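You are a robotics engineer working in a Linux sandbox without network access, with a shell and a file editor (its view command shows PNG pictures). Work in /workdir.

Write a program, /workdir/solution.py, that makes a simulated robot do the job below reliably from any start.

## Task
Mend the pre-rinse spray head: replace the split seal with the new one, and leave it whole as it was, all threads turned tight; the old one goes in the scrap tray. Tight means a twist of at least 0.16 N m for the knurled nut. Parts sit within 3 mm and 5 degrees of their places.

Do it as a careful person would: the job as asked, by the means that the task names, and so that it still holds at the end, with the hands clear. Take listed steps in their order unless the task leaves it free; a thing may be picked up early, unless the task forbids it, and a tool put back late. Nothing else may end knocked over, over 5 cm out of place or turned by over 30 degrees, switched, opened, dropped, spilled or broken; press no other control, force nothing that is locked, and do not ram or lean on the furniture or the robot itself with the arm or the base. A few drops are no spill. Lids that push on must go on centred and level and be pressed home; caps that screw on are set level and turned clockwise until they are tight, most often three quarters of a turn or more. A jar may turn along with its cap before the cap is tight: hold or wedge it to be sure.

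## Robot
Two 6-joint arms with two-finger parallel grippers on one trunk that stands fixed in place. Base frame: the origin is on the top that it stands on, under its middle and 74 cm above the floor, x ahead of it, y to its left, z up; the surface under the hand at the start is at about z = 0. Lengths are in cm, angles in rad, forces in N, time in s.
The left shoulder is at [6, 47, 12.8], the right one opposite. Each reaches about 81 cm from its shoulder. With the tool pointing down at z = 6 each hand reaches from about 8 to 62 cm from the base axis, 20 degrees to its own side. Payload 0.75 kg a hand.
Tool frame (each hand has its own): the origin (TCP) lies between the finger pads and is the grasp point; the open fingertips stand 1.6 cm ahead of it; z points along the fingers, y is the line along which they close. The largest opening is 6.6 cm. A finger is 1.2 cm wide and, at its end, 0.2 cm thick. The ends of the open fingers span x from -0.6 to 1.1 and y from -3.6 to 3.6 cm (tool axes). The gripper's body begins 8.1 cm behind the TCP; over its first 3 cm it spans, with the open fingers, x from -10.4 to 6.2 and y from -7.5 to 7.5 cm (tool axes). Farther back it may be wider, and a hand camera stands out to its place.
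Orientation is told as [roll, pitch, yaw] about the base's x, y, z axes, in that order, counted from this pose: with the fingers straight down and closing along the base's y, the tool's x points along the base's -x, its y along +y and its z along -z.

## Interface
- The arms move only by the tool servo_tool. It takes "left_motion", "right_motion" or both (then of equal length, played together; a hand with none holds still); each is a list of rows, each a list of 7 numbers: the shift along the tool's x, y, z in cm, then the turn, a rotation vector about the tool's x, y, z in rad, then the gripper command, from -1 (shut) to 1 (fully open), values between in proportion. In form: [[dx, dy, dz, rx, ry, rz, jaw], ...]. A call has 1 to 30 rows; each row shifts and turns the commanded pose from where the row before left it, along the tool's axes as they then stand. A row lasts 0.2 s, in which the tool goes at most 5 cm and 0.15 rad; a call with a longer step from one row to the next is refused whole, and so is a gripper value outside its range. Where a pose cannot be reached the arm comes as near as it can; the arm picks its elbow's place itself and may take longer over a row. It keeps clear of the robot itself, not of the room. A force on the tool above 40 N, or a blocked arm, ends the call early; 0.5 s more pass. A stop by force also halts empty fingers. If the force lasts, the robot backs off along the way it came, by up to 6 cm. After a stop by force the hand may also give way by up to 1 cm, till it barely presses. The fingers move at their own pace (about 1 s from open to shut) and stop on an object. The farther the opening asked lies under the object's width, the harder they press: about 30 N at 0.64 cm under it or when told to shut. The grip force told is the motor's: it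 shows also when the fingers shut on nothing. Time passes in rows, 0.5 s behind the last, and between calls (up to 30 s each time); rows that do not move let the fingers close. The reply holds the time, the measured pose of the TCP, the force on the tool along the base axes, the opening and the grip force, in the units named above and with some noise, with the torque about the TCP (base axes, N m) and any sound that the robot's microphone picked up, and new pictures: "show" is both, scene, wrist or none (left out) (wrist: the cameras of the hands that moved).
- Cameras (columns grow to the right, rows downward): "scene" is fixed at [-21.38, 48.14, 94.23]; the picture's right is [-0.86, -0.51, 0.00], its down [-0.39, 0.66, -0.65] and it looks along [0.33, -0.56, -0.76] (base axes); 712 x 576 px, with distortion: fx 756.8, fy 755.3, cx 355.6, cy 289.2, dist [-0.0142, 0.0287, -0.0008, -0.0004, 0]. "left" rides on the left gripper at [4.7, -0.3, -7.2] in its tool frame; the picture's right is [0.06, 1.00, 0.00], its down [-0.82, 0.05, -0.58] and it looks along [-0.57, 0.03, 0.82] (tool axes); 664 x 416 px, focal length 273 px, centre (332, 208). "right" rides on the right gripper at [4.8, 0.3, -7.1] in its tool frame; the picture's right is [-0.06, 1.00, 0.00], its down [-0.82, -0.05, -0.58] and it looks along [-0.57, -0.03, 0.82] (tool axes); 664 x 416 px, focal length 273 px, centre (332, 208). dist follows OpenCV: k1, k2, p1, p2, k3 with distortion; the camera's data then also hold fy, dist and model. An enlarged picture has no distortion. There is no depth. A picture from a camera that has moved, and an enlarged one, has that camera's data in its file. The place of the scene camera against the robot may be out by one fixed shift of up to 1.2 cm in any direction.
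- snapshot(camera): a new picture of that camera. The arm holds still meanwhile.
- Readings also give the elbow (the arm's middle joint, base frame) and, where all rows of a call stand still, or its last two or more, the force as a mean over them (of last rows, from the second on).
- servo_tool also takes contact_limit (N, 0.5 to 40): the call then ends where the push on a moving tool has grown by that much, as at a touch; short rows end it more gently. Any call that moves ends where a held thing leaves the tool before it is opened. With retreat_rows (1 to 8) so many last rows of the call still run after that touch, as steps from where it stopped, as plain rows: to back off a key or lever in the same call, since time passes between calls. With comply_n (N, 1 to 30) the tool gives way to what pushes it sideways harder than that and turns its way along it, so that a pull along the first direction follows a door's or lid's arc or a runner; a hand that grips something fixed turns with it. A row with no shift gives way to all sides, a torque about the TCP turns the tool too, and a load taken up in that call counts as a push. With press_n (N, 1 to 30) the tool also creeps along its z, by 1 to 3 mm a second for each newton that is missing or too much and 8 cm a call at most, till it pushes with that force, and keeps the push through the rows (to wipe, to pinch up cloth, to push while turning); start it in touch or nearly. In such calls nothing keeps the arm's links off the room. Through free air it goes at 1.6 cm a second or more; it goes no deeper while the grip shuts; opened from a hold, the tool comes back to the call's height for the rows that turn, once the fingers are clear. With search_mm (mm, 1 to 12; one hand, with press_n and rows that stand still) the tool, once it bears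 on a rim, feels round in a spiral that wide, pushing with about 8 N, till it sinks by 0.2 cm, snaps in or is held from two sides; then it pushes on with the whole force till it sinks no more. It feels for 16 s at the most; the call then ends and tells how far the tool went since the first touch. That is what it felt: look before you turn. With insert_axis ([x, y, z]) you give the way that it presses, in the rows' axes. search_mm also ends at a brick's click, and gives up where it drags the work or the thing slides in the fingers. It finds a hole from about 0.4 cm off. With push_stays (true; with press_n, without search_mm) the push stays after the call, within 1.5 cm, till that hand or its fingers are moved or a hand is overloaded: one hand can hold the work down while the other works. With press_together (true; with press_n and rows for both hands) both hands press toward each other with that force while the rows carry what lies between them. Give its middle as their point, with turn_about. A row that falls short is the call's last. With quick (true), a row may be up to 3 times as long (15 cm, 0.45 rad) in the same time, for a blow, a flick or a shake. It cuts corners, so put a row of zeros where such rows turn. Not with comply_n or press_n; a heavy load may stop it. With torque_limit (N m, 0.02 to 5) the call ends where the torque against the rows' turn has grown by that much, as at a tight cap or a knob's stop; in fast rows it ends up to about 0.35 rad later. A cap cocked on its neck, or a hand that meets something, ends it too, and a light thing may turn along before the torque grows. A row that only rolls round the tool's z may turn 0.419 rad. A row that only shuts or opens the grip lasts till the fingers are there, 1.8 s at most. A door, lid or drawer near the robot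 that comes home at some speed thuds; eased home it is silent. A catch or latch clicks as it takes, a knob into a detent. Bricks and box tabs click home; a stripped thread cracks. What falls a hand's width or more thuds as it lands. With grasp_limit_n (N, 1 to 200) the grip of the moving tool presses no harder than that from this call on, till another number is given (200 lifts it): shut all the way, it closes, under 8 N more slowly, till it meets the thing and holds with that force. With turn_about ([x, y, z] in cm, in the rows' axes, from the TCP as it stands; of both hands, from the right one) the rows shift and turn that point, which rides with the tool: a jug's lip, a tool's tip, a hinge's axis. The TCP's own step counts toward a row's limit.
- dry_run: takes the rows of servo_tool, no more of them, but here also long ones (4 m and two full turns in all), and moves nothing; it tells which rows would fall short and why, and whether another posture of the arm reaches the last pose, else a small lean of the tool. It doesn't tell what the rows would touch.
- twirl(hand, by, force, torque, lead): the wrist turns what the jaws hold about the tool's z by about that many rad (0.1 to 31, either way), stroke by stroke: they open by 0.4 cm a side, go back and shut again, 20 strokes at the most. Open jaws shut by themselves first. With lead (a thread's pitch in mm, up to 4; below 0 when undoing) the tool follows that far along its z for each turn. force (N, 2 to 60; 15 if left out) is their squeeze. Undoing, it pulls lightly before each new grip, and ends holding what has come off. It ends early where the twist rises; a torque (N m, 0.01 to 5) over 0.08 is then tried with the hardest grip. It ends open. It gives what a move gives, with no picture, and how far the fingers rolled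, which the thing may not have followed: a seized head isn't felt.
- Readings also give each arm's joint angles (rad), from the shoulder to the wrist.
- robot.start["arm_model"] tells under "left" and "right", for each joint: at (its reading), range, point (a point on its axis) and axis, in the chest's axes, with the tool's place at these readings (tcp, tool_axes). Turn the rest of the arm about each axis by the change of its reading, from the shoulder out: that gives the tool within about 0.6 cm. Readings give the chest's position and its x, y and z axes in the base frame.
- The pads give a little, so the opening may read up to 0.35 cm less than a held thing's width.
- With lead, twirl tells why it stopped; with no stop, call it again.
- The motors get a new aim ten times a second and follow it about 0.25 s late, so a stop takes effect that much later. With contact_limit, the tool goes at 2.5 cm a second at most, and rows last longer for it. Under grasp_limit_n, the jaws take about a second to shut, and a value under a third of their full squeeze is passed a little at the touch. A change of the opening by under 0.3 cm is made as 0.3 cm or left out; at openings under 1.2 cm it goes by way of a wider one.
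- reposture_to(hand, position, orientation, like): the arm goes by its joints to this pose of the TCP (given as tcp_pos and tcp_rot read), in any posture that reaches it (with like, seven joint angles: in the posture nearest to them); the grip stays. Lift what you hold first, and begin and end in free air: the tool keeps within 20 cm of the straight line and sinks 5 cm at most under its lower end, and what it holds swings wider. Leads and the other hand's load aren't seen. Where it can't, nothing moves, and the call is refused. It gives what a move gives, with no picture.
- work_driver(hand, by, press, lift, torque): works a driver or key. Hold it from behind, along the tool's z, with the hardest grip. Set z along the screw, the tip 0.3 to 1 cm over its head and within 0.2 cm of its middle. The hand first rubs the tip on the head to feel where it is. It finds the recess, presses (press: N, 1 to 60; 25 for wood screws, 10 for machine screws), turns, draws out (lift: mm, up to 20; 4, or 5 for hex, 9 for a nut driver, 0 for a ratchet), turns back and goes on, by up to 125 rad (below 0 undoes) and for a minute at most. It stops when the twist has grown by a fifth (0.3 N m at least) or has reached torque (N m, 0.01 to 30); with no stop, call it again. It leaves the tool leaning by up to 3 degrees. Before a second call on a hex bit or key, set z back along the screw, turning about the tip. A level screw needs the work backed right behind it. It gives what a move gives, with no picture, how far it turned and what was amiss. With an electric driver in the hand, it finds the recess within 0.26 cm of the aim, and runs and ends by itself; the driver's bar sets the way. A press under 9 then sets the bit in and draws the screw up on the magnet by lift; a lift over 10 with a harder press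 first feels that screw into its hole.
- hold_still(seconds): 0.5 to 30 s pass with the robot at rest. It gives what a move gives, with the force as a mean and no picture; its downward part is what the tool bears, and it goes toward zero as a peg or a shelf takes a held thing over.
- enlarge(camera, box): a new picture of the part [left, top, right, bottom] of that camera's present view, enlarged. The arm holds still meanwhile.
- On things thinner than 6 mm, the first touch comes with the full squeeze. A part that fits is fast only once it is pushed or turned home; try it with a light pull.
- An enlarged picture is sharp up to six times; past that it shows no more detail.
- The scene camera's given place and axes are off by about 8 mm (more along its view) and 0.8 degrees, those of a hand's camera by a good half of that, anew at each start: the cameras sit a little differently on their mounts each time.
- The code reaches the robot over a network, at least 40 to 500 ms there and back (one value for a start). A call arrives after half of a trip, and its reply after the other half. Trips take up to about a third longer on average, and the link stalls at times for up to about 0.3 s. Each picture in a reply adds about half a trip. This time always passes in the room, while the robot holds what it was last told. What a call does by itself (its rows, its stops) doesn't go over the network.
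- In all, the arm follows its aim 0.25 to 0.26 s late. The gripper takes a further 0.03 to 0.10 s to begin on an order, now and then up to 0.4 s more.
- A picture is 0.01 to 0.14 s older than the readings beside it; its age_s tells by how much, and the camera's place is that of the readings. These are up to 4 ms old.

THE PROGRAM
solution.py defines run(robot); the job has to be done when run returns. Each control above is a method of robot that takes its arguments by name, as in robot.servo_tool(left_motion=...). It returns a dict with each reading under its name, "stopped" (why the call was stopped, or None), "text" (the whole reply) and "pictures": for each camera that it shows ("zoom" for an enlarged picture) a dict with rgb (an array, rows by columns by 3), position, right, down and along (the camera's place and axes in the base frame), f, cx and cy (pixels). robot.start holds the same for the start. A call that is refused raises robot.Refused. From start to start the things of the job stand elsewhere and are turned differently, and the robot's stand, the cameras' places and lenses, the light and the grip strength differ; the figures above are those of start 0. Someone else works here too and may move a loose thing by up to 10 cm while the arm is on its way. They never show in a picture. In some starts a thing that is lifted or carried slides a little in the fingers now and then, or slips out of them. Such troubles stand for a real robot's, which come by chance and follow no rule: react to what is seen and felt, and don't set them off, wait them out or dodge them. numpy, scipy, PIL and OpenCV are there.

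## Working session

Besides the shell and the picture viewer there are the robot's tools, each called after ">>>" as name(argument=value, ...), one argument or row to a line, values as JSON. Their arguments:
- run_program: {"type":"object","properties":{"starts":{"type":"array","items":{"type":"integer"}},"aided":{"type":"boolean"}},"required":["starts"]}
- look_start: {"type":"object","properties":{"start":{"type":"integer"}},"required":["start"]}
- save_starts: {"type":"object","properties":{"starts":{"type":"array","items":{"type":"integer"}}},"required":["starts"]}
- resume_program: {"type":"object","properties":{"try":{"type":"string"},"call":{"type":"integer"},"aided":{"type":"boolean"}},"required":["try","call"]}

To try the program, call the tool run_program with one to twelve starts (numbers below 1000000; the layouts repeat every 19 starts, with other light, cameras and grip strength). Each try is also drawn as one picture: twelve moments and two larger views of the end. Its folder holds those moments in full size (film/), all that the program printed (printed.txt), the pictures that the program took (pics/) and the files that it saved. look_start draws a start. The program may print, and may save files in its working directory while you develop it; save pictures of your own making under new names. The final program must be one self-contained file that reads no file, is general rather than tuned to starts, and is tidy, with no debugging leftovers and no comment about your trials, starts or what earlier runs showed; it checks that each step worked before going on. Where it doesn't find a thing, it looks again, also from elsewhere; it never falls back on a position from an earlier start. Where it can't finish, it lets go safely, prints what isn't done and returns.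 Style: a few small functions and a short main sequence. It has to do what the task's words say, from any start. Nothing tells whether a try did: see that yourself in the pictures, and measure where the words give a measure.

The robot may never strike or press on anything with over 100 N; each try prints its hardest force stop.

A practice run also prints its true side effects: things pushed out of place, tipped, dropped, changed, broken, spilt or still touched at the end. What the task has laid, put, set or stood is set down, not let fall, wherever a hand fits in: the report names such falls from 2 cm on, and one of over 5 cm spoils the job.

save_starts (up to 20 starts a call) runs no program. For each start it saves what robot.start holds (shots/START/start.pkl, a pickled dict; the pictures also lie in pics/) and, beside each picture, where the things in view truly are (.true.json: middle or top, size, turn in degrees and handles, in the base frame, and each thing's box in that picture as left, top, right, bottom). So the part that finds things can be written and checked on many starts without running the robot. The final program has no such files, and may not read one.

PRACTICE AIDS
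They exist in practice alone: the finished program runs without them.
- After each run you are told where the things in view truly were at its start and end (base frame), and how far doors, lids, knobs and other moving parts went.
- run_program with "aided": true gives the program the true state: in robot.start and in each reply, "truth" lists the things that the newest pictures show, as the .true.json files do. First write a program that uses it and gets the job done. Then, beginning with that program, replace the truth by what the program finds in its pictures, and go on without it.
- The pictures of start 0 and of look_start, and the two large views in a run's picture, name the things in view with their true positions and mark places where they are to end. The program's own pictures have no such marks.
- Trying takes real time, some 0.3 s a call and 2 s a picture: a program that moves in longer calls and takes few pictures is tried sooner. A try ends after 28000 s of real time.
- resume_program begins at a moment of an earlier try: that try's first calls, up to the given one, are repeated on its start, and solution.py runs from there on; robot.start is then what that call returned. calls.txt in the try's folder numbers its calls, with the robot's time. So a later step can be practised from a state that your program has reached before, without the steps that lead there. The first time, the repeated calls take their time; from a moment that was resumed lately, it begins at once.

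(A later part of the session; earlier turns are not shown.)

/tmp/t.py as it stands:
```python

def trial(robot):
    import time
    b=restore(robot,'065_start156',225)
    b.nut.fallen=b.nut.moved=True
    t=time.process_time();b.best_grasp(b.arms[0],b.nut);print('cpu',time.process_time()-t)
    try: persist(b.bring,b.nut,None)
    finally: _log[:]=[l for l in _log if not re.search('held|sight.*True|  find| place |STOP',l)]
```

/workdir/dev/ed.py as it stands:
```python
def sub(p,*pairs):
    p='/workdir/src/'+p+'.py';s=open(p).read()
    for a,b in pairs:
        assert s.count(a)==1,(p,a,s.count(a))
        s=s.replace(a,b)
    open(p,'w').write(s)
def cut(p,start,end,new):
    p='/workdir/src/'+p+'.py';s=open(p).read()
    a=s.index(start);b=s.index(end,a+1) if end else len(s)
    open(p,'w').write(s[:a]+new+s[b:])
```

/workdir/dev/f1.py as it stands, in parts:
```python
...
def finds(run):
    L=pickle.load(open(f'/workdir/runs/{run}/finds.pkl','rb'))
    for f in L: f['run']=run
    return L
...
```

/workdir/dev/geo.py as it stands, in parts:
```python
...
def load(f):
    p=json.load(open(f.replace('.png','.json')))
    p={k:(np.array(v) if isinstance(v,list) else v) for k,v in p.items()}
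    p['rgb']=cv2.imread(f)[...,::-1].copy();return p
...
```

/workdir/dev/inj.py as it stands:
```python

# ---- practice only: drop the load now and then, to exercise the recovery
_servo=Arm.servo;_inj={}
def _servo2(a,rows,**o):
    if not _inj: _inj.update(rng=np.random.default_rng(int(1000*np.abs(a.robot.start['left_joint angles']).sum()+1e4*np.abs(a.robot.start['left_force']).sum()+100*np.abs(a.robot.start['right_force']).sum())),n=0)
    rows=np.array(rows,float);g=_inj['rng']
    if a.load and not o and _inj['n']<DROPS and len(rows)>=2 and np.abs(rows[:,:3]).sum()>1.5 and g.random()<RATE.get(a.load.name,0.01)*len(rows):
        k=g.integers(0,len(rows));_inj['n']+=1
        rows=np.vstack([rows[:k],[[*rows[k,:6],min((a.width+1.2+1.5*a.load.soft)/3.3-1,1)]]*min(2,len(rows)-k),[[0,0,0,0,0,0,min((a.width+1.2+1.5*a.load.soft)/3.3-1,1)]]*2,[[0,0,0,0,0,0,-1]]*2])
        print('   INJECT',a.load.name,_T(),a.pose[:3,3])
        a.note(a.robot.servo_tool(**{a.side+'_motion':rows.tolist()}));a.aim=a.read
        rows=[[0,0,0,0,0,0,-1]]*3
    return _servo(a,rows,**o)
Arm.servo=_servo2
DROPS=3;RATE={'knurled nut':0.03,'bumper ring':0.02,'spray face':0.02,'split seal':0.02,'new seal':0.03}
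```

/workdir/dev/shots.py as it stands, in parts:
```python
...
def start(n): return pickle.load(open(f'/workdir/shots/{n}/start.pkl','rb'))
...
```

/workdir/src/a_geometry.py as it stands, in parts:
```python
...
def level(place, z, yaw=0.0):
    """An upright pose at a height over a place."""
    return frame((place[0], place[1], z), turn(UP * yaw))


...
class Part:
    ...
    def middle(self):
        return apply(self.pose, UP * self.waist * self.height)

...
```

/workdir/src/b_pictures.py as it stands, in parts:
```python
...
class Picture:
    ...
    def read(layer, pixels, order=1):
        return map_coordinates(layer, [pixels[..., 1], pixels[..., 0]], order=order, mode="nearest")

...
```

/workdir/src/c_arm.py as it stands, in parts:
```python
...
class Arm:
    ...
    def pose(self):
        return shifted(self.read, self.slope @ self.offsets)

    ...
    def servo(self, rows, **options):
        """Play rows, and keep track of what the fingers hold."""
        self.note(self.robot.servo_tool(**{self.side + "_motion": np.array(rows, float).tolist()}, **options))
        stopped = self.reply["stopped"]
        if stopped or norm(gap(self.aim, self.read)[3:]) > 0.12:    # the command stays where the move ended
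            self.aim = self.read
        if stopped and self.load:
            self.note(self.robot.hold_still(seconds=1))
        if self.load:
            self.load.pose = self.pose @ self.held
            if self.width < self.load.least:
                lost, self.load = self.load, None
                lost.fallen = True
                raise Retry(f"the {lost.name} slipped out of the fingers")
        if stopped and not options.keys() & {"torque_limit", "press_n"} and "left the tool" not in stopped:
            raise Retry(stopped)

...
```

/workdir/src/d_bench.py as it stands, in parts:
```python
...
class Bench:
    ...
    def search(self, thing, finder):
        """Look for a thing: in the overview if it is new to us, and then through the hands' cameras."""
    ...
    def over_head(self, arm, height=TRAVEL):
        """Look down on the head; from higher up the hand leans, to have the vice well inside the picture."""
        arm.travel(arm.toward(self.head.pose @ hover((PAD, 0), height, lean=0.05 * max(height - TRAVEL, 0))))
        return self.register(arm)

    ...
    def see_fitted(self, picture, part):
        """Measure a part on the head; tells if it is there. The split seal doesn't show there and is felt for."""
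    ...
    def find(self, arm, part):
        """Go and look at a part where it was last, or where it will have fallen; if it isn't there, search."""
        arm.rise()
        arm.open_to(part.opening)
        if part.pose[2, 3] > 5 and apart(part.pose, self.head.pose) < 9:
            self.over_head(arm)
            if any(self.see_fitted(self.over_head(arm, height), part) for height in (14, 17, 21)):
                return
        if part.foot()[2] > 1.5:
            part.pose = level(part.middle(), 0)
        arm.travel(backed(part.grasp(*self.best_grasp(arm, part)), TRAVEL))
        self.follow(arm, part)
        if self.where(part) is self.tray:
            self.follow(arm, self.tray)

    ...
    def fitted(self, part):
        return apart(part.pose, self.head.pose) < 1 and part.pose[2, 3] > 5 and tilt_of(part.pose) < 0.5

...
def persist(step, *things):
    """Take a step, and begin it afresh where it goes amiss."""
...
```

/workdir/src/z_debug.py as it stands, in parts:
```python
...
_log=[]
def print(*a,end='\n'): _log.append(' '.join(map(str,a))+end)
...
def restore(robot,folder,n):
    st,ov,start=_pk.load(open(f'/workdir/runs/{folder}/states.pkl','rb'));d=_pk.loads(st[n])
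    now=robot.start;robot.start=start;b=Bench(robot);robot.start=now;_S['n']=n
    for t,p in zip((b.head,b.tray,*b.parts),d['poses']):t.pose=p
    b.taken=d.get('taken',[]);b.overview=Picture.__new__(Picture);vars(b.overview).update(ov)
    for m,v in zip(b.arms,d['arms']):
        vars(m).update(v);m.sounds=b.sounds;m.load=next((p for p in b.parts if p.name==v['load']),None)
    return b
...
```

>>> run_program(
  starts=[1000,1001,1002,1003,1004,1005,1006,1007,1008,1009,1010,1011],
  aided=true,
)

```text
start 1000: the program ran to its end; ended at 1213 s after 640 calls; force stops 0; side effects: spray nut on the floor; picture: runs/068_start1000/film.png
truly, at the start (base frame, cm): new seal middle [20.1, -10.7, 0.5], turned -40.0 degrees; spray face middle [27.5, -13.0, 8.4], turned -90.0 degrees; bumper ring middle [27.5, -13.0, 7.7], turned -90.0 degrees; knurled nut middle [27.5, -13.0, 9.9], turned -90.0 degrees; spray scrap top [24.1, 15.1, 0.4], turned -77.0 degrees; scrap tray middle [24.1, 15.1, 1.3], turned -77.0 degrees; leaflet middle [60.9, -7.3, 13.3], turned -96.0 degrees
truly, at the end (base frame, cm): new seal middle [20.1, -10.7, 0.5], turned -40.0 degrees; spray face middle [27.5, -13.0, 8.4], turned -90.0 degrees; bumper ring middle [27.5, -13.0, 7.7], turned -90.0 degrees; spray scrap top [24.1, 15.1, 0.4], turned -77.0 degrees; scrap tray middle [24.1, 15.1, 1.3], turned -77.0 degrees
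Again, since the knurled nut slipped out of the fingers.
Again, since the knurled nut wasn't where it was last seen.
Again, since the knurled nut may be at a place that was ruled out.
Stopped, since the same step went amiss again and again. Not done: take off the

start 1001: the program ran to its end; ended at 1264 s after 922 calls; force stops 0; side effects: none; picture: runs/068_start1001/film.png
truly, at the start (base frame, cm): new seal middle [13.5, -11.2, 0.5], turned -158.0 degrees; spray face middle [32.5, -8.0, 8.4], turned -90.0 degrees; bumper ring middle [32.5, -8.0, 7.7], turned -90.0 degrees; knurled nut middle [32.5, -8.0, 9.9], turned -90.0 degrees; spray scrap top [22.9, 5.4, 0.4], turned -120.0 degrees; scrap tray middle [22.9, 5.4, 1.3], turned -120.0 degrees; leaflet middle [59.5, -14.4, 13.3], turned -107.0 degrees
truly, at the end (base frame, cm): spray face middle [32.5, -8.0, 8.4], turned -95.0 degrees; bumper ring middle [32.5, -8.0, 7.7], turned -89.0 degrees; knurled nut middle [32.5, -8.0, 9.9], turned 104.0 degrees; split seal middle [22.8, 5.5, 0.9], turned 45.0 degrees; spray scrap top [22.9, 5.3, 0.4], turned -120.0 degrees
Again, since the knurled nut is stuck on the stud.
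Again, since the split seal is no longer under the hand.
Again, since the split seal slipped out of the fingers.
The spray head is mended.

start 1002: the program ran to its end; ended at 967 s after 726 calls; force stops 0; side effects: none; picture: runs/068_start1002/film.png
truly, at the start (base frame, cm): new seal middle [12.6, -9.2, 0.5], turned 152.0 degrees; spray face middle [22.5, 2.0, 8.4], turned -90.0 degrees; bumper ring middle [22.5, 2.0, 7.7], turned -90.0 degrees; knurled nut middle [22.5, 2.0, 9.9], turned -90.0 degrees; spray scrap top [19.7, 31.0, 0.4], turned -116.0 degrees; scrap tray middle [19.7, 31.0, 1.3], turned -116.0 degrees; leaflet middle [56.7, 3.6, 13.3], turned -87.0 degrees
truly, at the end (base frame, cm): new seal middle [22.5, 2.0, 7.5], turned 152.0 degrees; spray face middle [10.6, 13.9, 0.5], turned 90.0 degrees; bumper ring middle [28.2, 17.0, 1.7], turned -91.0 degrees; knurled nut middle [22.4, 15.6, 1.1], turned 133.0 degrees; split seal middle [19.5, 31.0, 0.9], turned -90.0 degrees; spray scrap top [19.7, 31.0, 0.4], turned -116.0 degrees; scrap tray middle [19.7, 31.0, 1.3], turned -116.0 degrees; tap spares box middle [61.5, -44.0, 5.0], turned -95.0 degrees
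Again, since the bumper ring slipped out of the fingers.
Again, since the spray face slipped out of the fingers.
Again, since the fingers shut to 0.8 cm, not on the spray face.
Stopped, since the same step went amiss again and again. Not done: fit the spray

start 1003: the program ran to its end; ended at 614 s after 384 calls; force stops 0; side effects: none; picture: runs/068_start1003/film.png
truly, at the start (base frame, cm): new seal middle [12.0, -19.2, 0.5], turned -101.0 degrees; spray face middle [17.5, -8.0, 8.4], turned -90.0 degrees; bumper ring middle [17.5, -8.0, 7.7], turned -90.0 degrees; knurled nut middle [17.5, -8.0, 9.9], turned -90.0 degrees; spray scrap top [24.5, 8.8, 0.4], turned -62.0 degrees; scrap tray middle [24.5, 8.8, 1.3], turned -62.0 degrees; leaflet middle [52.5, -15.8, 13.3], turned -105.0 degrees; tap spares box middle [56.5, -54.0, 5.0], turned -95.0 degrees
truly, at the end (base frame, cm): new seal middle [12.0, -19.2, 0.5], turned -101.0 degrees; spray face middle [17.5, -8.0, 8.4], turned -90.0 degrees; bumper ring middle [20.0, -21.6, 1.7], turned -84.0 degrees; knurled nut middle [20.8, -21.5, 1.1], turned 112.0 degrees; spray scrap top [24.5, 8.8, 0.4], turned -62.0 degrees; tap spares box middle [56.5, -54.0, 5.0], turned -95.0 degrees; leaflet middle [52.5, -15.8, 13.3], turned -105.0 degrees
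Again, since the bumper ring slipped out of the fingers.
Again, since the bumper ring wasn't where it was last seen.
Stopped, since the same step went amiss again and again. Not done: take off the

start 1004: the program ran to its end; ended at 1019 s after 846 calls; force stops 0; side effects: none; picture: runs/068_start1004/film.png
truly, at the start (base frame, cm): new seal middle [33.6, 8.1, 0.5], turned 70.0 degrees; spray face middle [22.5, 2.0, 8.4], turned -90.0 degrees; bumper ring middle [22.5, 2.0, 7.7], turned -90.0 degrees; knurled nut middle [22.5, 2.0, 9.9], turned -90.0 degrees; spray scrap top [10.4, 15.5, 0.4], turned -88.0 degrees; leaflet middle [59.7, 12.5, 13.3], turned -97.0 degrees; scrap tray middle [10.4, 15.5, 1.3], turned -88.0 degrees; tap spares box middle [61.5, -44.0, 5.0], turned -95.0 degrees
truly, at the end (base frame, cm): spray face middle [22.5, 2.1, 8.4], turned -70.0 degrees; bumper ring middle [22.5, 2.0, 7.7], turned -93.0 degrees; knurled nut middle [22.5, 2.0, 9.9], turned 105.0 degrees; split seal middle [10.5, 15.6, 0.9], turned -76.0 degrees; spray scrap top [10.4, 15.5, 0.4], turned -88.0 degrees; tap spares box middle [61.5, -44.0, 5.0], turned -95.0 degrees; scrap tray middle [10.4, 15.5, 1.3], turned -88.0 degrees
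Again, since the bumper ring slipped out of the fingers.
Again, since the spray face slipped out of the fingers.
The spray head is mended.

start 1005: the program ran to its end; ended at 941 s after 801 calls; force stops 0; side effects: none; picture: runs/068_start1005/film.png
truly, at the start (base frame, cm): new seal middle [7.6, -13.5, 0.5], turned 163.0 degrees; spray face middle [12.5, 7.0, 8.4], turned -90.0 degrees; bumper ring middle [12.5, 7.0, 7.7], turned -90.0 degrees; knurled nut middle [12.5, 7.0, 9.9], turned -90.0 degrees; spray scrap top [11.9, 25.7, 0.4], turned -106.0 degrees; tap spares box middle [51.5, -39.0, 5.0], turned -95.0 degrees; leaflet middle [44.4, 13.4, 13.3], turned -104.0 degrees; scrap tray middle [11.9, 25.7, 1.3], turned -106.0 degrees
truly, at the end (base frame, cm): spray face middle [12.5, 6.9, 8.4], turned -90.0 degrees; bumper ring middle [12.5, 7.0, 7.7], turned -91.0 degrees; knurled nut middle [12.5, 7.0, 9.9], turned 108.0 degrees; split seal middle [11.8, 25.8, 0.9], turned -76.0 degrees; spray scrap top [11.9, 25.7, 0.4], turned -106.0 degrees; tap spares box middle [51.5, -39.0, 5.0], turned -95.0 degrees; scrap tray middle [11.9, 25.7, 1.3], turned -106.0 degrees; leaflet middle [44.4, 13.4, 13.3], turned -104.0 degrees
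Again, since the spray face slipped out of the fingers.
Again, since the new seal slipped out of the fingers.
The spray head is mended.

start 1006: the program ran to its end; ended at 1342 s after 925 calls; force stops 0; side effects: none; picture: runs/068_start1006/film.png
truly, at the start (base frame, cm): new seal middle [16.0, -20.8, 0.5], turned 78.0 degrees; spray face middle [22.5, -13.0, 8.4], turned -90.0 degrees; bumper ring middle [22.5, -13.0, 7.7], turned -90.0 degrees; knurled nut middle [22.5, -13.0, 9.9], turned -90.0 degrees; spray scrap top [20.6, 10.9, 0.4], turned -56.0 degrees; scrap tray middle [20.6, 10.9, 1.3], turned -56.0 degrees; leaflet middle [62.2, -6.6, 13.3], turned -89.0 degrees
truly, at the end (base frame, cm): spray face middle [22.5, -12.9, 8.4], turned -94.0 degrees; bumper ring middle [29.7, -1.3, 1.7], turned 105.0 degrees; knurled nut middle [22.6, -27.9, 1.1], turned 117.0 degrees; split seal middle [20.5, 10.9, 0.9], turned -75.0 degrees; spray scrap top [20.6, 10.9, 0.4], turned -56.0 degrees; tap spares box middle [61.5, -59.0, 5.0], turned -95.0 degrees
Again, since the bumper ring slipped out of the fingers.
Again, since the new seal slipped out of the fingers.
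Again, since the bumper ring caught above its seat.
Stopped, since the same step went amiss again and again. Not done: fit the bumpe

start 1007: the program ran to its end; ended at 479 s after 310 calls; force stops 0; side effects: none; picture: runs/068_start1007/film.png
truly, at the start (base frame, cm): new seal middle [6.5, -14.9, 0.5], turned -117.0 degrees; spray face middle [17.5, -8.0, 8.4], turned -90.0 degrees; bumper ring middle [17.5, -8.0, 7.7], turned -90.0 degrees; knurled nut middle [17.5, -8.0, 9.9], turned -90.0 degrees; spray scrap top [15.1, 6.8, 0.4], turned -110.0 degrees; tap spares box middle [56.5, -54.0, 5.0], turned -95.0 degrees; leaflet middle [53.6, -8.1, 13.3], turned -86.0 degrees
truly, at the end (base frame, cm): new seal middle [6.5, -14.9, 0.5], turned -117.0 degrees; spray face middle [17.5, -8.0, 8.4], turned -90.0 degrees; bumper ring middle [17.5, -8.0, 7.7], turned -90.0 degrees; knurled nut middle [27.5, -34.0, 1.2], turned -81.0 degrees; spray scrap top [15.1, 6.8, 0.4], turned -110.0 degrees; tap spares box middle [56.5, -54.0, 5.0], turned -95.0 degrees
Again, since the knurled nut slipped out of the fingers.
Again, since the knurled nut wasn't where it was last seen.
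Again, since the knurled nut is no longer under the hand.
Stopped, since the same step went amiss again and again. Not done: take off the

start 1008: the program ran to its end; ended at 1289 s after 781 calls; force stops 0; side effects: spray old seal was dropped, not set down; picture: runs/068_start1008/film.png
truly, at the start (base frame, cm): new seal middle [10.2, -14.7, 0.5], turned 115.0 degrees; spray face middle [12.5, 7.0, 8.4], turned -90.0 degrees; bumper ring middle [12.5, 7.0, 7.7], turned -90.0 degrees; knurled nut middle [12.5, 7.0, 9.9], turned -90.0 degrees; spray scrap top [3.6, 24.9, 0.4], turned -74.0 degrees; tap spares box middle [51.5, -39.0, 5.0], turned -95.0 degrees; leaflet middle [45.2, 11.0, 13.3], turned -106.0 degrees
truly, at the end (base frame, cm): spray face middle [12.5, 7.1, 8.4], turned -89.0 degrees; bumper ring middle [12.5, 7.0, 7.7], turned -80.0 degrees; knurled nut middle [12.5, 7.0, 9.9], turned 110.0 degrees; split seal middle [6.6, 23.0, 0.9], turned -64.0 degrees; spray scrap top [3.6, 24.9, 0.4], turned -74.0 degrees; tap spares box middle [51.5, -39.0, 5.0], turned -95.0 degrees; scrap tray middle [3.6, 24.9, 1.3], turned -74.0 degrees; leaflet middle [45.2, 11.0, 13.3], turned -106.0 degrees
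Again, since the bumper ring slipped out of the fingers.
Again, since the split seal slipped out of the fingers.
Again, since the split seal wasn't where it was last seen.
The spray head is mended.

start 1009: the program ran to its end; ended at 1361 s after 841 calls; force stops 0; side effects: none; picture: runs/068_start1009/film.png
truly, at the start (base frame, cm): new seal middle [14.7, -24.7, 0.5], turned 139.0 degrees; spray face middle [12.5, -8.0, 8.4], turned -90.0 degrees; bumper ring middle [12.5, -8.0, 7.7], turned -90.0 degrees; knurled nut middle [12.5, -8.0, 9.9], turned -90.0 degrees; spray scrap top [16.7, 8.6, 0.4], turned -112.0 degrees; tap spares box middle [51.5, -54.0, 5.0], turned -95.0 degrees
truly, at the end (base frame, cm): spray face middle [12.6, -8.0, 8.4], turned -107.0 degrees; bumper ring middle [12.5, -8.0, 7.7], turned -89.0 degrees; knurled nut middle [12.5, -8.0, 9.9], turned 12.0 degrees; split seal middle [16.6, 8.4, 0.9], turned -89.0 degrees; spray scrap top [16.7, 8.6, 0.4], turned -112.0 degrees; tap spares box middle [51.5, -54.0, 5.0], turned -95.0 degrees
Again, since the knurled nut slipped out of the fingers.
Again, since the spray face slipped out of the fingers.
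The spray head is mended.

start 1010: the program ran to its end; ended at 882 s after 703 calls; force stops 0; side effects: none; picture: runs/068_start1010/film.png
truly, at the start (base frame, cm): new seal middle [25.4, -6.5, 0.5], turned 41.0 degrees; spray face middle [17.5, -3.0, 8.4], turned -90.0 degrees; bumper ring middle [17.5, -3.0, 7.7], turned -90.0 degrees; knurled nut middle [17.5, -3.0, 9.9], turned -90.0 degrees; spray scrap top [13.7, 11.7, 0.4], turned -74.0 degrees; leaflet middle [46.2, -8.4, 13.3], turned -75.0 degrees; scrap tray middle [13.7, 11.7, 1.3], turned -74.0 degrees
truly, at the end (base frame, cm): new seal middle [17.5, -2.9, 7.5], turned 46.0 degrees; spray face middle [-4.5, 7.9, 0.5], turned -14.0 degrees; bumper ring middle [22.0, -25.4, 1.7], turned -92.0 degrees; knurled nut middle [16.1, -16.6, 1.1], turned -59.0 degrees; split seal middle [13.6, 11.6, 0.9], turned -77.0 degrees; spray scrap top [13.7, 11.7, 0.4], turned -74.0 degrees; tap spares box middle [56.5, -49.0, 5.0], turned -95.0 degrees
Again, since the knurled nut slipped out of the fingers.
Again, since the new seal is no longer under the hand.
Again, since the spray face slipped out of the fingers.
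Again, since the fingers shut to 0.7 cm, not on the spray face.
Again, since the fingers shut to 0.8 cm, not on the spray face.
Stopped, since the same step went amiss again and again. Not done: fit the spray

start 1011: the program ran to its end; ended at 1326 s after 814 calls; force stops 0; side effects: none; picture: runs/068_start1011/film.png
truly, at the start (base frame, cm): new seal middle [30.7, -15.0, 0.5], turned 177.0 degrees; spray face middle [22.5, 7.0, 8.4], turned -90.0 degrees; bumper ring middle [22.5, 7.0, 7.7], turned -90.0 degrees; knurled nut middle [22.5, 7.0, 9.9], turned -90.0 degrees; spray scrap top [27.4, 20.9, 0.4], turned -109.0 degrees; scrap tray middle [27.4, 20.9, 1.3], turned -109.0 degrees; leaflet middle [55.2, -4.3, 13.3], turned -99.0 degrees
truly, at the end (base frame, cm): spray face middle [22.6, 7.0, 8.4], turned -94.0 degrees; bumper ring middle [22.5, 7.0, 7.7], turned -93.0 degrees; knurled nut middle [22.5, 7.0, 9.9], turned 85.0 degrees; split seal middle [27.3, 21.0, 0.9], turned -102.0 degrees; spray scrap top [27.4, 20.9, 0.4], turned -109.0 degrees; scrap tray middle [27.4, 20.9, 1.3], turned -109.0 degrees; tap spares box middle [61.5, -39.0, 5.0], turned -95.0 degrees
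Again, since the new seal slipped out of the fingers.
Again, since the knurled nut slipped out of the fingers.
The spray head is mended.
```

```bash
cd /workdir; for s in 1002 1003 1007 1010; do echo == $s; tac runs/068_start$s/log.txt | sed '/INJECT/q' | tac | grep -v -E "^     \[|reg |fitted|STOP|SOUND" | head -13 | cut -c1-135; done; grep INJECT runs/068_start100[068]/log.txt | cut -c10-; python3 - <<'E'
from PIL import Image
import glob
ims=[]
for s in (1002,1003,1007,1010):
    f=sorted(glob.glob(f'/workdir/runs/068_start{s}/pics/*_left.*g')+glob.glob(f'/workdir/runs/068_start{s}/pics/*_right.*g'))
    print(s,len(f),f[-1].split('/')[-1])
    ims.append(Image.open(f[-1]).resize((560,350)))
o=Image.new('RGB',(1120,700))
for i,m in enumerate(ims): o.paste(m,(560*(i%2),350*(i//2)))
o.save('/workdir/dev/t.png')
E
```

```text
== 1002
   INJECT spray face [466 644s] [ 9.25 10.18 15.77]
Again, since the spray face slipped out of the fingers.
  find left spray face [468 648s]
  pick left spray face [481 665s]
   creep False [-0.04  0.09 -0.1 ] F [-5.6, 14.9, -2.7]
Again, since the fingers shut to 0.8 cm, not on the spray face.
  find left spray face [500 687s]
  pick left spray face [510 700s]
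   creep False [ 0.02 -0.01  0.05] F [0.6, -0.3, 2.9]
Again, since the fingers shut to 0.8 cm, not on the spray face.
  find left spray face [524 717s]
  pick left spray face [534 729s]
   creep False [-0.01  0.05 -0.11] F [-3.0, 11.1, -1.3]
== 1003
   INJECT bumper ring [198 272s] [19.15 -9.62 15.8 ]
Again, since the bumper ring slipped out of the fingers.
  find right bumper ring [200 277s]
   grasp [0.26 0.   0.  ]
   sight bumper ring False 0.51 [ 20.58 -29.16   0.  ] tilt 0.0 -0.0 z 15.7  true [20.0, -21.6, 1.7] tilt 0
Again, since the bumper ring wasn't where it was last seen.
  find right bumper ring [209 293s]
   grasp [0.12 0.   0.  ]
   sight bumper ring False 0.22 [ 21.69 -23.15  -2.12] tilt 98.5 7.0 z 15.8  true [20.0, -21.6, 1.7] tilt 0
Again, since the bumper ring wasn't where it was last seen.
  find right bumper ring [214 300s]
   grasp [0.37 0.68 0.  ]
   sight bumper ring False 0.49 [ 21.45 -23.09  -1.88] tilt 99.9 21.0 z 16.1  true [20.0, -21.6, 1.7] tilt 0
== 1007
   INJECT knurled nut [185 255s] [ 27.2  -36.32   2.05]
Again, since the knurled nut slipped out of the fingers.
  find right knurled nut [187 259s]
   grasp [-1.28  0.68  0.  ]
   sight knurled nut True 0.72 [ 27.83 -35.51   0.89] tilt 65.4 -59.0 z 16.1  true [27.5, -34.0, 1.2] tilt 67
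  pick right knurled nut [193 267s]
   grasp [-1.03  0.68  0.  ]
   sight knurled nut False 0.6 [ 27.83 -35.51   0.89] tilt 65.4 -59.0 z 9.0  true [27.5, -34.0, 1.2] tilt 67
Again, since the knurled nut is no longer under the hand.
  find right knurled nut [197 272s]
   grasp [-1.03  0.51  0.  ]
   sight knurled nut True 0.72 [ 28.08 -35.3    0.82] tilt 67.9 -48.0 z 16.2  true [27.5, -34.0, 1.2] tilt 67
  pick right knurled nut [200 277s]
== 1010
   INJECT spray face [439 584s] [16.91 -1.91 16.21]
Again, since the spray face slipped out of the fingers.
  find right spray face [441 588s]
  pick right spray face [453 602s]
   creep False [ 0.02  0.03 -0.03] F [-2.7, -12.0, -2.3]
Again, since the fingers shut to 0.7 cm, not on the spray face.
  find right spray face [475 625s]
  pick right spray face [485 636s]
   creep False [-0.04 -0.05 -0.05] F [-1.4, -1.8, 1.2]
Again, since the fingers shut to 0.7 cm, not on the spray face.
  find right spray face [497 650s]
  pick right spray face [507 660s]
   creep False [ 0.1  -0.02  0.08] F [-1.2, -1.1, 4.2]
start1000/log.txt:   INJECT knurled nut [162 218s] [ 27.17 -14.57  15.99]
start1000/log.txt:   INJECT knurled nut [187 250s] [ 24.55 -27.72  16.01]
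start1006/log.txt:   INJECT bumper ring [201 259s] [ 23.03 -13.88  15.93]
start1006/log.txt:   INJECT new seal [392 476s] [ 15.66 -21.72  15.91]
start1006/log.txt:   INJECT new seal [426 514s] [ 15.57 -21.74   4.11]
start1008/log.txt:   INJECT bumper ring [207 361s] [10.65  6.93 14.02]
start1008/log.txt:   INJECT bumper ring [235 402s] [10.74  7.04 15.87]
start1008/log.txt:   INJECT split seal [347 570s] [ 6.01 15.55 16.68]
1002 116 769_left.png
1003 99 429_right.png
1007 74 351_left.png
1010 125 749_right.png
```

View /workdir/dev/t.png

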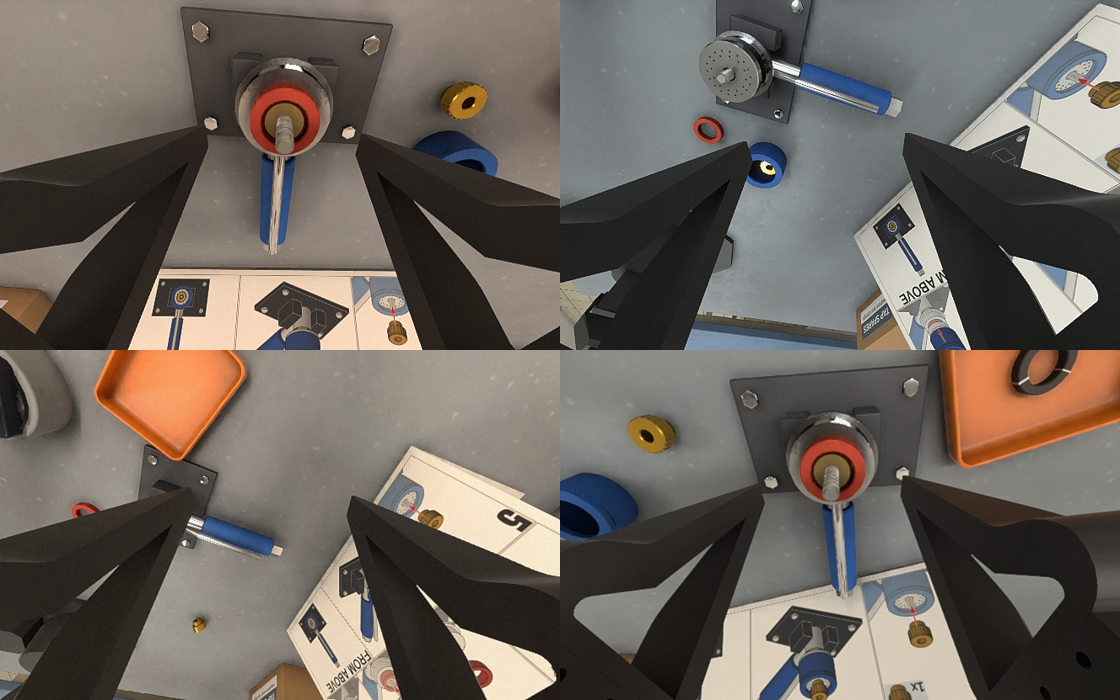

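```bash
cd /workdir; for s in 1002 1010; do echo == $s; tac runs/068_start$s/log.txt | sed '/INJECT/q' | tac | grep -E "fitted" | head -9 | cut -c1-100; done; python3 - <<'E'
import glob,re,numpy as np
M=[]
for d in glob.glob('/workdir/runs/06[345]_*'):
    M+=[float(x) for x in re.findall(r'fitted spray face True (\S+)',open(d+'/log.txt').read())]
print(len(M),np.percentile(M,[0,2,10,50]))
M=[]
for d in glob.glob('/workdir/runs/06[345]_*'):
    M+=[(float(x),float(z)) for x,z in re.findall(r'sight spray face True (\S+).* z (\S+)',open(d+'/log.txt').read())]
M=np.array(M);print(np.percentile(M[M[:,1]>12,0],[0,2,10,50]),np.percentile(M[M[:,1]<12,0],[0,2,10,50]))
E
python3 -m dev.f7 068_start1007 "knurled nut" 192 196 199 | cut -c1-330
```

```text
== 1002
   fitted spray face False 0.29 [-6.76  3.64  7.15 -0.58 -0.02 -0.98]
   fitted spray face False 0.27 [-6.76  3.64  7.15 -0.58 -0.02 -0.98]
   fitted spray face True 0.69 [-0.46 -0.07  0.83  0.16 -0.46 -0.02]
   fitted spray face False 0.32 [-0.46 -0.07  0.83  0.16 -0.46 -0.02]
   fitted spray face False 0.27 [-0.46 -0.07  0.83  0.16 -0.46 -0.02]
   fitted spray face True 0.69 [-0.48 -0.08  0.84 -0.05 -0.41 44.98]
   fitted spray face False 0.26 [-0.48 -0.08  0.84 -0.05 -0.41 44.98]
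   fitted spray face False 0.28 [-0.48 -0.08  0.84 -0.05 -0.41 44.98]
   fitted spray face True 0.69 [-0.42 -0.05  0.84 -0.07 -0.45 44.98]
== 1010
   fitted spray face False 0.29 [ 0.06 -0.06  3.13 -0.24  0.29 35.48]
   fitted spray face False 0.27 [ 0.06 -0.06  3.13 -0.24  0.29 35.48]
   fitted spray face True 0.67 [-0.46  0.16  0.89 -0.32 -0.33 44.98]
   fitted spray face False 0.28 [-0.46  0.16  0.89 -0.32 -0.33 44.98]
   fitted spray face False 0.3 [-0.46  0.16  0.89 -0.32 -0.33 44.98]
   fitted spray face True 0.67 [-0.45  0.18  0.92 -0.23 -0.44 -0.02]
   fitted spray face False 0.25 [-0.45  0.18  0.92 -0.23 -0.44 -0.02]
   fitted spray face False 0.27 [-0.45  0.18  0.92 -0.23 -0.44 -0.02]
   fitted spray face True 0.69 [-0.48  0.19  0.9  -0.28 -0.5  -0.02]
70 [0.96   0.9676 0.99   1.    ]
[0.6  0.62 0.71 0.81] [0.97 0.98 0.99 1.  ]
193 knurled nut res True (0.05, 0.03) [(np.float32(0.63), np.float64(0.72), array([-0.1,  2.2,  1.1]), 65), (np.float32(0.61), np.float64(0.46), array([-0.4,  2.1,  1.3]), 90), (np.float32(0.55), np.float64(0.62), array([ 0.5,  0.9, -0. ]), 2), (np.float32(0.55), np.float64(0.57), array([-0.5,  1.7,  1.3]), 91)] ([27.5, -34.0, 1
197 knurled nut res False (0.05, 0.03) [(np.float32(0.57), np.float64(0.6), array([0.1, 0.8, 2.1]), 179), (np.float32(0.52), np.float64(0.5), array([ 0.1,  0.7, -0. ]), 0), (np.float32(0.52), np.float64(0.52), array([-0.5, -0.3,  1.3]), 92), (np.float32(0.5), np.float64(0.44), array([-0.9,  1.6,  1.1]), 69)] ([27.5, -34.0, 1.2],
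200 knurled nut res True (0.05, 0.03) [(np.float32(0.65), np.float64(0.59), array([-0.7,  1.3,  1.3]), 90), (np.float32(0.63), np.float64(0.72), array([-0.7,  1.2,  1.1]), 68), (np.float32(0.6), np.float64(0.52), array([-0.4, -0.7,  1.3]), 90), (np.float32(0.59), np.float64(0.64), array([ 0.2,  0.2, -0. ]), 1)] ([27.5, -34.0, 1.
```

View /workdir/dev/t.png

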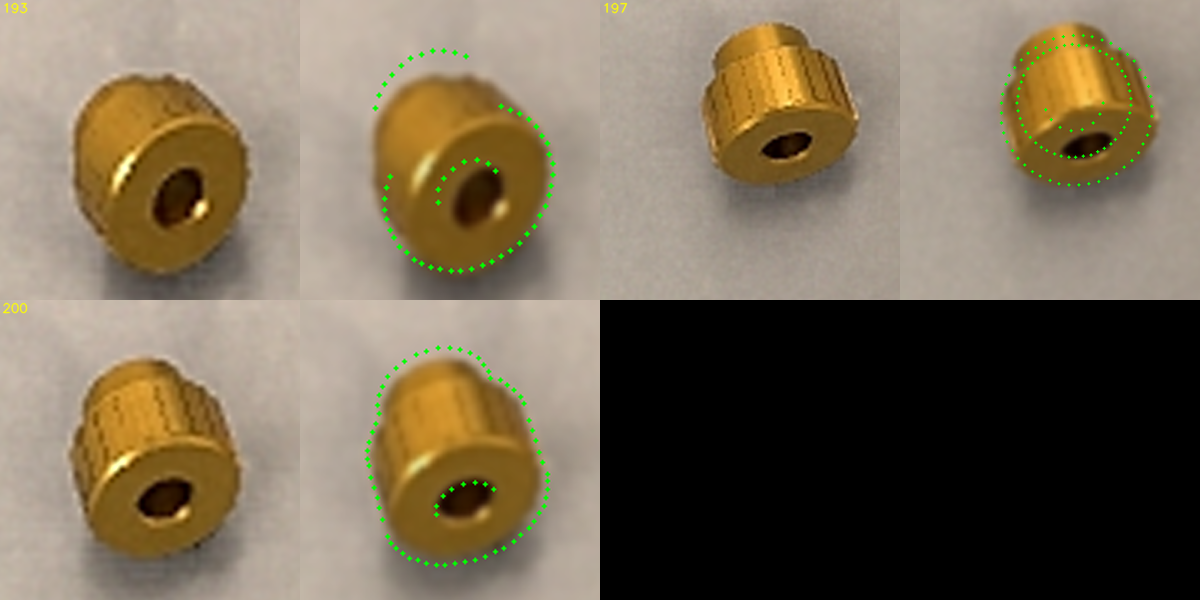

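```bash
cd /workdir; python3 - <<'E'
import sys;sys.path.insert(0,'/workdir/dev')
from ed import *
sub('c_arm',("""                lost.fallen = True
""","""                lost.fallen, lost.pose = True, lost.pose if lost.pose[2, 3] > 5 else level(lost.middle(), 0)
"""))
sub('d_bench',("""            if any(self.see_fitted(self.over_head(arm, height), part) for height in (14, 17, 21)):
""","""            heights = (14, 17) if part is self.face else (14, 17, 21)    # from afar, the bare head looks like the face
            if any(self.see_fitted(self.over_head(arm, height), part) for height in heights):
"""))
E
python3 - <<'E'
import glob,re,pickle
for d in sorted(glob.glob('/workdir/runs/0[3-6]*')):
    try: t=open(d+'/log.txt').read()
    except: continue
    for name in('spray face','bumper ring'):
        for m in re.finditer(f'the {name} slipped',t):
            s=re.search(f'sight {name} .*true (\\[.*?\\]) tilt (\\S+)',t[m.end():m.end()+2500])
            f=re.search(f'fitted {name} True',t[m.end():m.end()+700])
            print(d[-13:],name[-4:],'inj' if 'INJECT' in t[m.start()-900:m.start()] else 'nat',s and s[2],'head' if f else '',end=' | ')
E
python3 - <<'E'
import glob,pickle
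for s in (1002,1010,1006):
    F=pickle.load(open(f'/workdir/runs/068_start{s}/finds.pkl','rb'))
    print(s,[f['truth'] for f in F if f['truth'] and f['name']==('bumper ring' if s==1006 else 'spray face')][-1])
E
```

```text
s/039_start17 face inj 0  | s/039_start17 ring inj 0  | s/039_start31 ring inj 0  | s/039_start32 ring inj 0  | s/040_start32 ring inj 0  | s/040_start34 ring inj 0  | s/040_start34 ring inj 0  | s/040_start38 face inj 123  | s/040_start38 ring inj 0 head | s/040_start39 ring inj 0  | s/041_start32 face nat 0  | s/041_start32 ring inj 0  | s/041_start33 face inj None  | s/041_start36 face inj None head | s/041_start40 face inj 0  | s/042_start43 face nat None  | s/043_start51 face nat 0 head | s/048_start91 face nat 0  | s/051_start82 face nat 0  | /053_start112 face nat None  | /064_start143 ring nat None head | 068_start1002 face nat 0  | 068_start1002 face inj None head | 068_start1002 ring inj 0 head | 068_start1003 ring inj 0  | 068_start1004 face inj 0  | 068_start1004 face inj 0  | 068_start1004 ring inj 0  | 068_start1005 face inj 0  | 068_start1005 face inj 0  | 068_start1005 face nat 0  | 068_start1006 ring inj 180  | 068_start1008 ring inj 0 head | 068_start1008 ring inj 0  | 068_start1009 face inj 0  | 068_start1009 face inj 0  | 068_start1010 face inj None head | 1002 [{'name': 'spray face', 'centre': [10.6, 13.9, 0.5], 'size': [4.7, 4.7, 1.0], 'yaw': 90.0, 'tilt': 180, 'foot_top_z': [0.0, 1.0]}]
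1010 [{'name': 'spray face', 'centre': [-4.5, 7.9, 0.5], 'size': [4.7, 4.7, 1.0], 'yaw': -14.0, 'tilt': 0, 'foot_top_z': [0.0, 1.0]}]
1006 [{'name': 'bumper ring', 'centre': [29.6, -0.8, 14.5], 'size': [5.8, 5.8, 3.4], 'yaw': 105.0, 'tilt': 171, 'foot_top_z': [12.2, 16.8]}]
```

```bash
cd /workdir; cat > dev/t_p.py <<'E'

def trial(robot):
    b=restore(robot,FOLDER,CALL);p=getattr(b,PART)
    p.fallen=p.moved=True
    if p.pose[2,3]<5: p.pose=level(p.middle(),0)
    try: persist(b.bring,p,GOAL)
    except GiveUp as e: print(e)
    finally: _log[:]=[l[:125]+'\n'*(len(l)>125) for l in _log if not re.search('held|  find| place |STOP|reg |creep|fitted.*False|grasp',l)][:22]
E
cat > dev/tp <<'E'
#!/bin/bash
cd /workdir; sed "s/FOLDER/'$1'/;s/CALL/$2/;s/PART/'$3'/;s/GOAL/$4/" dev/t_p.py > /tmp/t.py; dev/mk /tmp/t.py
E
chmod +x dev/tp; dev/tp 068_start1002 468 face b.head
```

```text
1319 solution.py
```

>>> resume_program(
  try="068_start1002",
  call=468,
  aided=true,
)

```text
start 1002: the program ran to its end; ended at 1219 s after 299 calls; force stops 0; side effects: none; picture: runs/069_start1002/film.png
truly, at the start (base frame, cm): new seal middle [12.6, -9.2, 0.5], turned 152.0 degrees; spray face middle [22.5, 2.0, 8.4], turned -90.0 degrees; bumper ring middle [22.5, 2.0, 7.7], turned -90.0 degrees; knurled nut middle [22.5, 2.0, 9.9], turned -90.0 degrees; spray scrap top [19.7, 31.0, 0.4], turned -116.0 degrees; scrap tray middle [19.7, 31.0, 1.3], turned -116.0 degrees; leaflet middle [56.7, 3.6, 13.3], turned -87.0 degrees
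truly, at the end (base frame, cm): new seal middle [22.5, 2.0, 7.5], turned 152.0 degrees; spray face middle [10.6, 13.9, 0.5], turned 90.0 degrees; bumper ring middle [28.2, 17.0, 1.7], turned -91.0 degrees; leaflet middle [56.7, 3.6, 13.3], turned -87.0 degrees; scrap tray middle [19.7, 31.0, 1.3], turned -116.0 degrees; tap spares box middle [61.5, -44.0, 5.0], turned -95.0 degrees
   sight spray face True 1.0 [10.58 14.72 -0.  ] tilt 0.1 15.0 z 16.1  true [10.6, 13.9, 0.5] tilt 180
  pick left spray face [481 665s]
   sight spray face False 0.2 [10.58 14.72 -0.  ] tilt 0.1 15.0 z 6.1  true [10.6, 13.9, 0.5] tilt 180
Again, since the spray face is no longer under the hand.
   sight spray face True 0.98 [10.59 14.88 -0.25] tilt 0.1 45.0 z 16.1  true [10.6, 13.9, 0.5] tilt 180
  pick left spray face [489 679s]
   sight spray face False 0.19 [10.59 14.88 -0.25] tilt 0.1 45.0 z 6.0  true [10.6, 13.9, 0.5] tilt 180
Again, since the spray face is no longer under the hand.
   sight spray face True 0.92 [10.59 14.76  0.07] tilt 0.2 0.0 z 16.0  true [10.6, 13.9, 0.5] tilt 180
  pick left spray face [495 692s]
   sight spray face False 0.2 [10.59 14.76  0.07] tilt 0.2 0.0 z 6.1  true [10.6, 13.9, 0.5] tilt 180
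Again, since the spray face is no longer under the hand.
   sight spray face False 0 [10.59 14.76  0.07] tilt 0.2 0.0 z 16.4  true [10.6, 13.9, 0.5] tilt 180
Again, since the spray face wasn't where it was last seen.
   sight spray face False 0.52 [25.98 -2.51 -0.62] tilt 14.4 -1.0 z 15.8  true [10.6, 13.9, 0.5] tilt 180
Again, since the spray face wasn't where it was last seen.
   sight spray face False 0.27 [21.41 12.08 -0.3 ] tilt 6.3 55.0 z 15.9  true [10.6, 13.9, 0.5] tilt 180
Again, since the spray face wasn't where it was last seen.
   sight spray face False 0.26 [25.97 -2.33 -0.78] tilt 17.0 -0.0 z 16.1  true [10.6, 13.9, 0.5] tilt 180
Again, since the spray face wasn't where it was last seen.
   sight spray face False 0.54 [21.65  7.38  0.05] tilt 4.1 25.0 z 15.7  true [10.6, 13.9, 0.5] tilt 180
Again, since the spray face wasn't where it was last seen.
```

```bash
cd /workdir; ls runs/069_start1002/pics | grep png | sed -n '1,14p' | tr '\n' ' '; python3 - <<'E'
from PIL import Image
import glob
f=sorted(glob.glob('/workdir/runs/069_start1002/pics/*_left.png'))
o=Image.new('RGB',(1328,416))
o.paste(Image.open(f[4]),(0,0));o.paste(Image.open(f[5]),(664,0));o.save('/workdir/dev/t.png')
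E
```

```text
525_left.png 527_left.png 529_left.png 533_left.png 537_left.png 541_left.png 543_left.png 547_left.png 550_left.png 554_left.png 558_left.png 562_left.png 565_left.png 568_left.png 
```

View /workdir/dev/t.png

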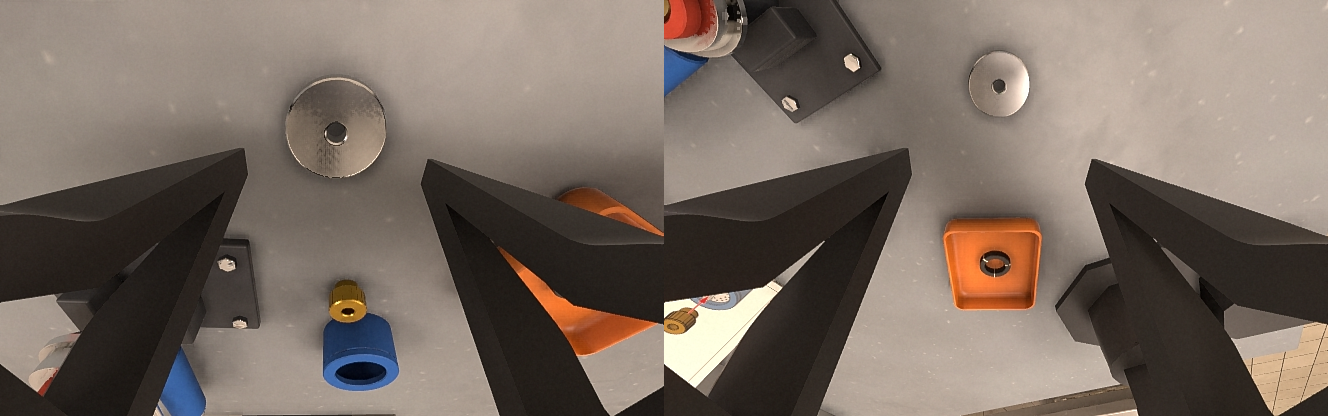

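```bash
cd /workdir; dev/tp 068_start1007 187 nut None
```

```text
1319 solution.py
```

>>> resume_program(
  try="068_start1007",
  call=187,
  aided=true,
)

```text
start 1007: the program ran to its end; ended at 322 s after 49 calls; force stops 0; side effects: none; picture: runs/070_start1007/film.png
truly, at the start (base frame, cm): new seal middle [6.5, -14.9, 0.5], turned -117.0 degrees; spray face middle [17.5, -8.0, 8.4], turned -90.0 degrees; bumper ring middle [17.5, -8.0, 7.7], turned -90.0 degrees; knurled nut middle [17.5, -8.0, 9.9], turned -90.0 degrees; spray scrap top [15.1, 6.8, 0.4], turned -110.0 degrees; tap spares box middle [56.5, -54.0, 5.0], turned -95.0 degrees; leaflet middle [53.6, -8.1, 13.3], turned -86.0 degrees
truly, at the end (base frame, cm): new seal middle [6.5, -14.9, 0.5], turned -117.0 degrees; spray face middle [17.5, -8.0, 8.4], turned -90.0 degrees; bumper ring middle [17.5, -8.0, 7.7], turned -90.0 degrees; knurled nut middle [21.2, -27.8, 1.1], turned -93.0 degrees; spray scrap top [15.1, 6.8, 0.4], turned -110.0 degrees; leaflet middle [53.6, -8.1, 13.3], turned -86.0 degrees; scrap tray middle [15.1, 6.8, 1.3], turned -110.0 degrees; tap spares box middle [56.5, -54.0, 5.0], turned -95.0 degrees
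   sight knurled nut True 0.89 [ 28.12 -34.79  -0.12] tilt 93.4 -41.0 z 16.1  true [27.5, -34.0, 1.2] tilt 67
  pick right knurled nut [194 270s]
   sight knurled nut True 0.71 [ 28.05 -34.72  -0.08] tilt 69.1 -47.0 z 7.6  true [27.5, -34.0, 1.2] tilt 67
   sight knurled nut True 0.72 [ 28.05 -34.69  -0.11] tilt 69.3 -47.0 z 5.2  true [27.5, -34.0, 1.2] tilt 67
   shut 2.34 33.4
  lay_down right knurled nut [213 292s]
   sight knurled nut True 1.0 [ 21.64 -28.08  -0.36] tilt 0.0 0.0 z 16.4  true [21.2, -27.8, 1.1] tilt 0
```

```bash
cd /workdir; rm -rf src_070; cp -r src src_070; dev/mk dev/inj.py
```

```text
1326 solution.py
```

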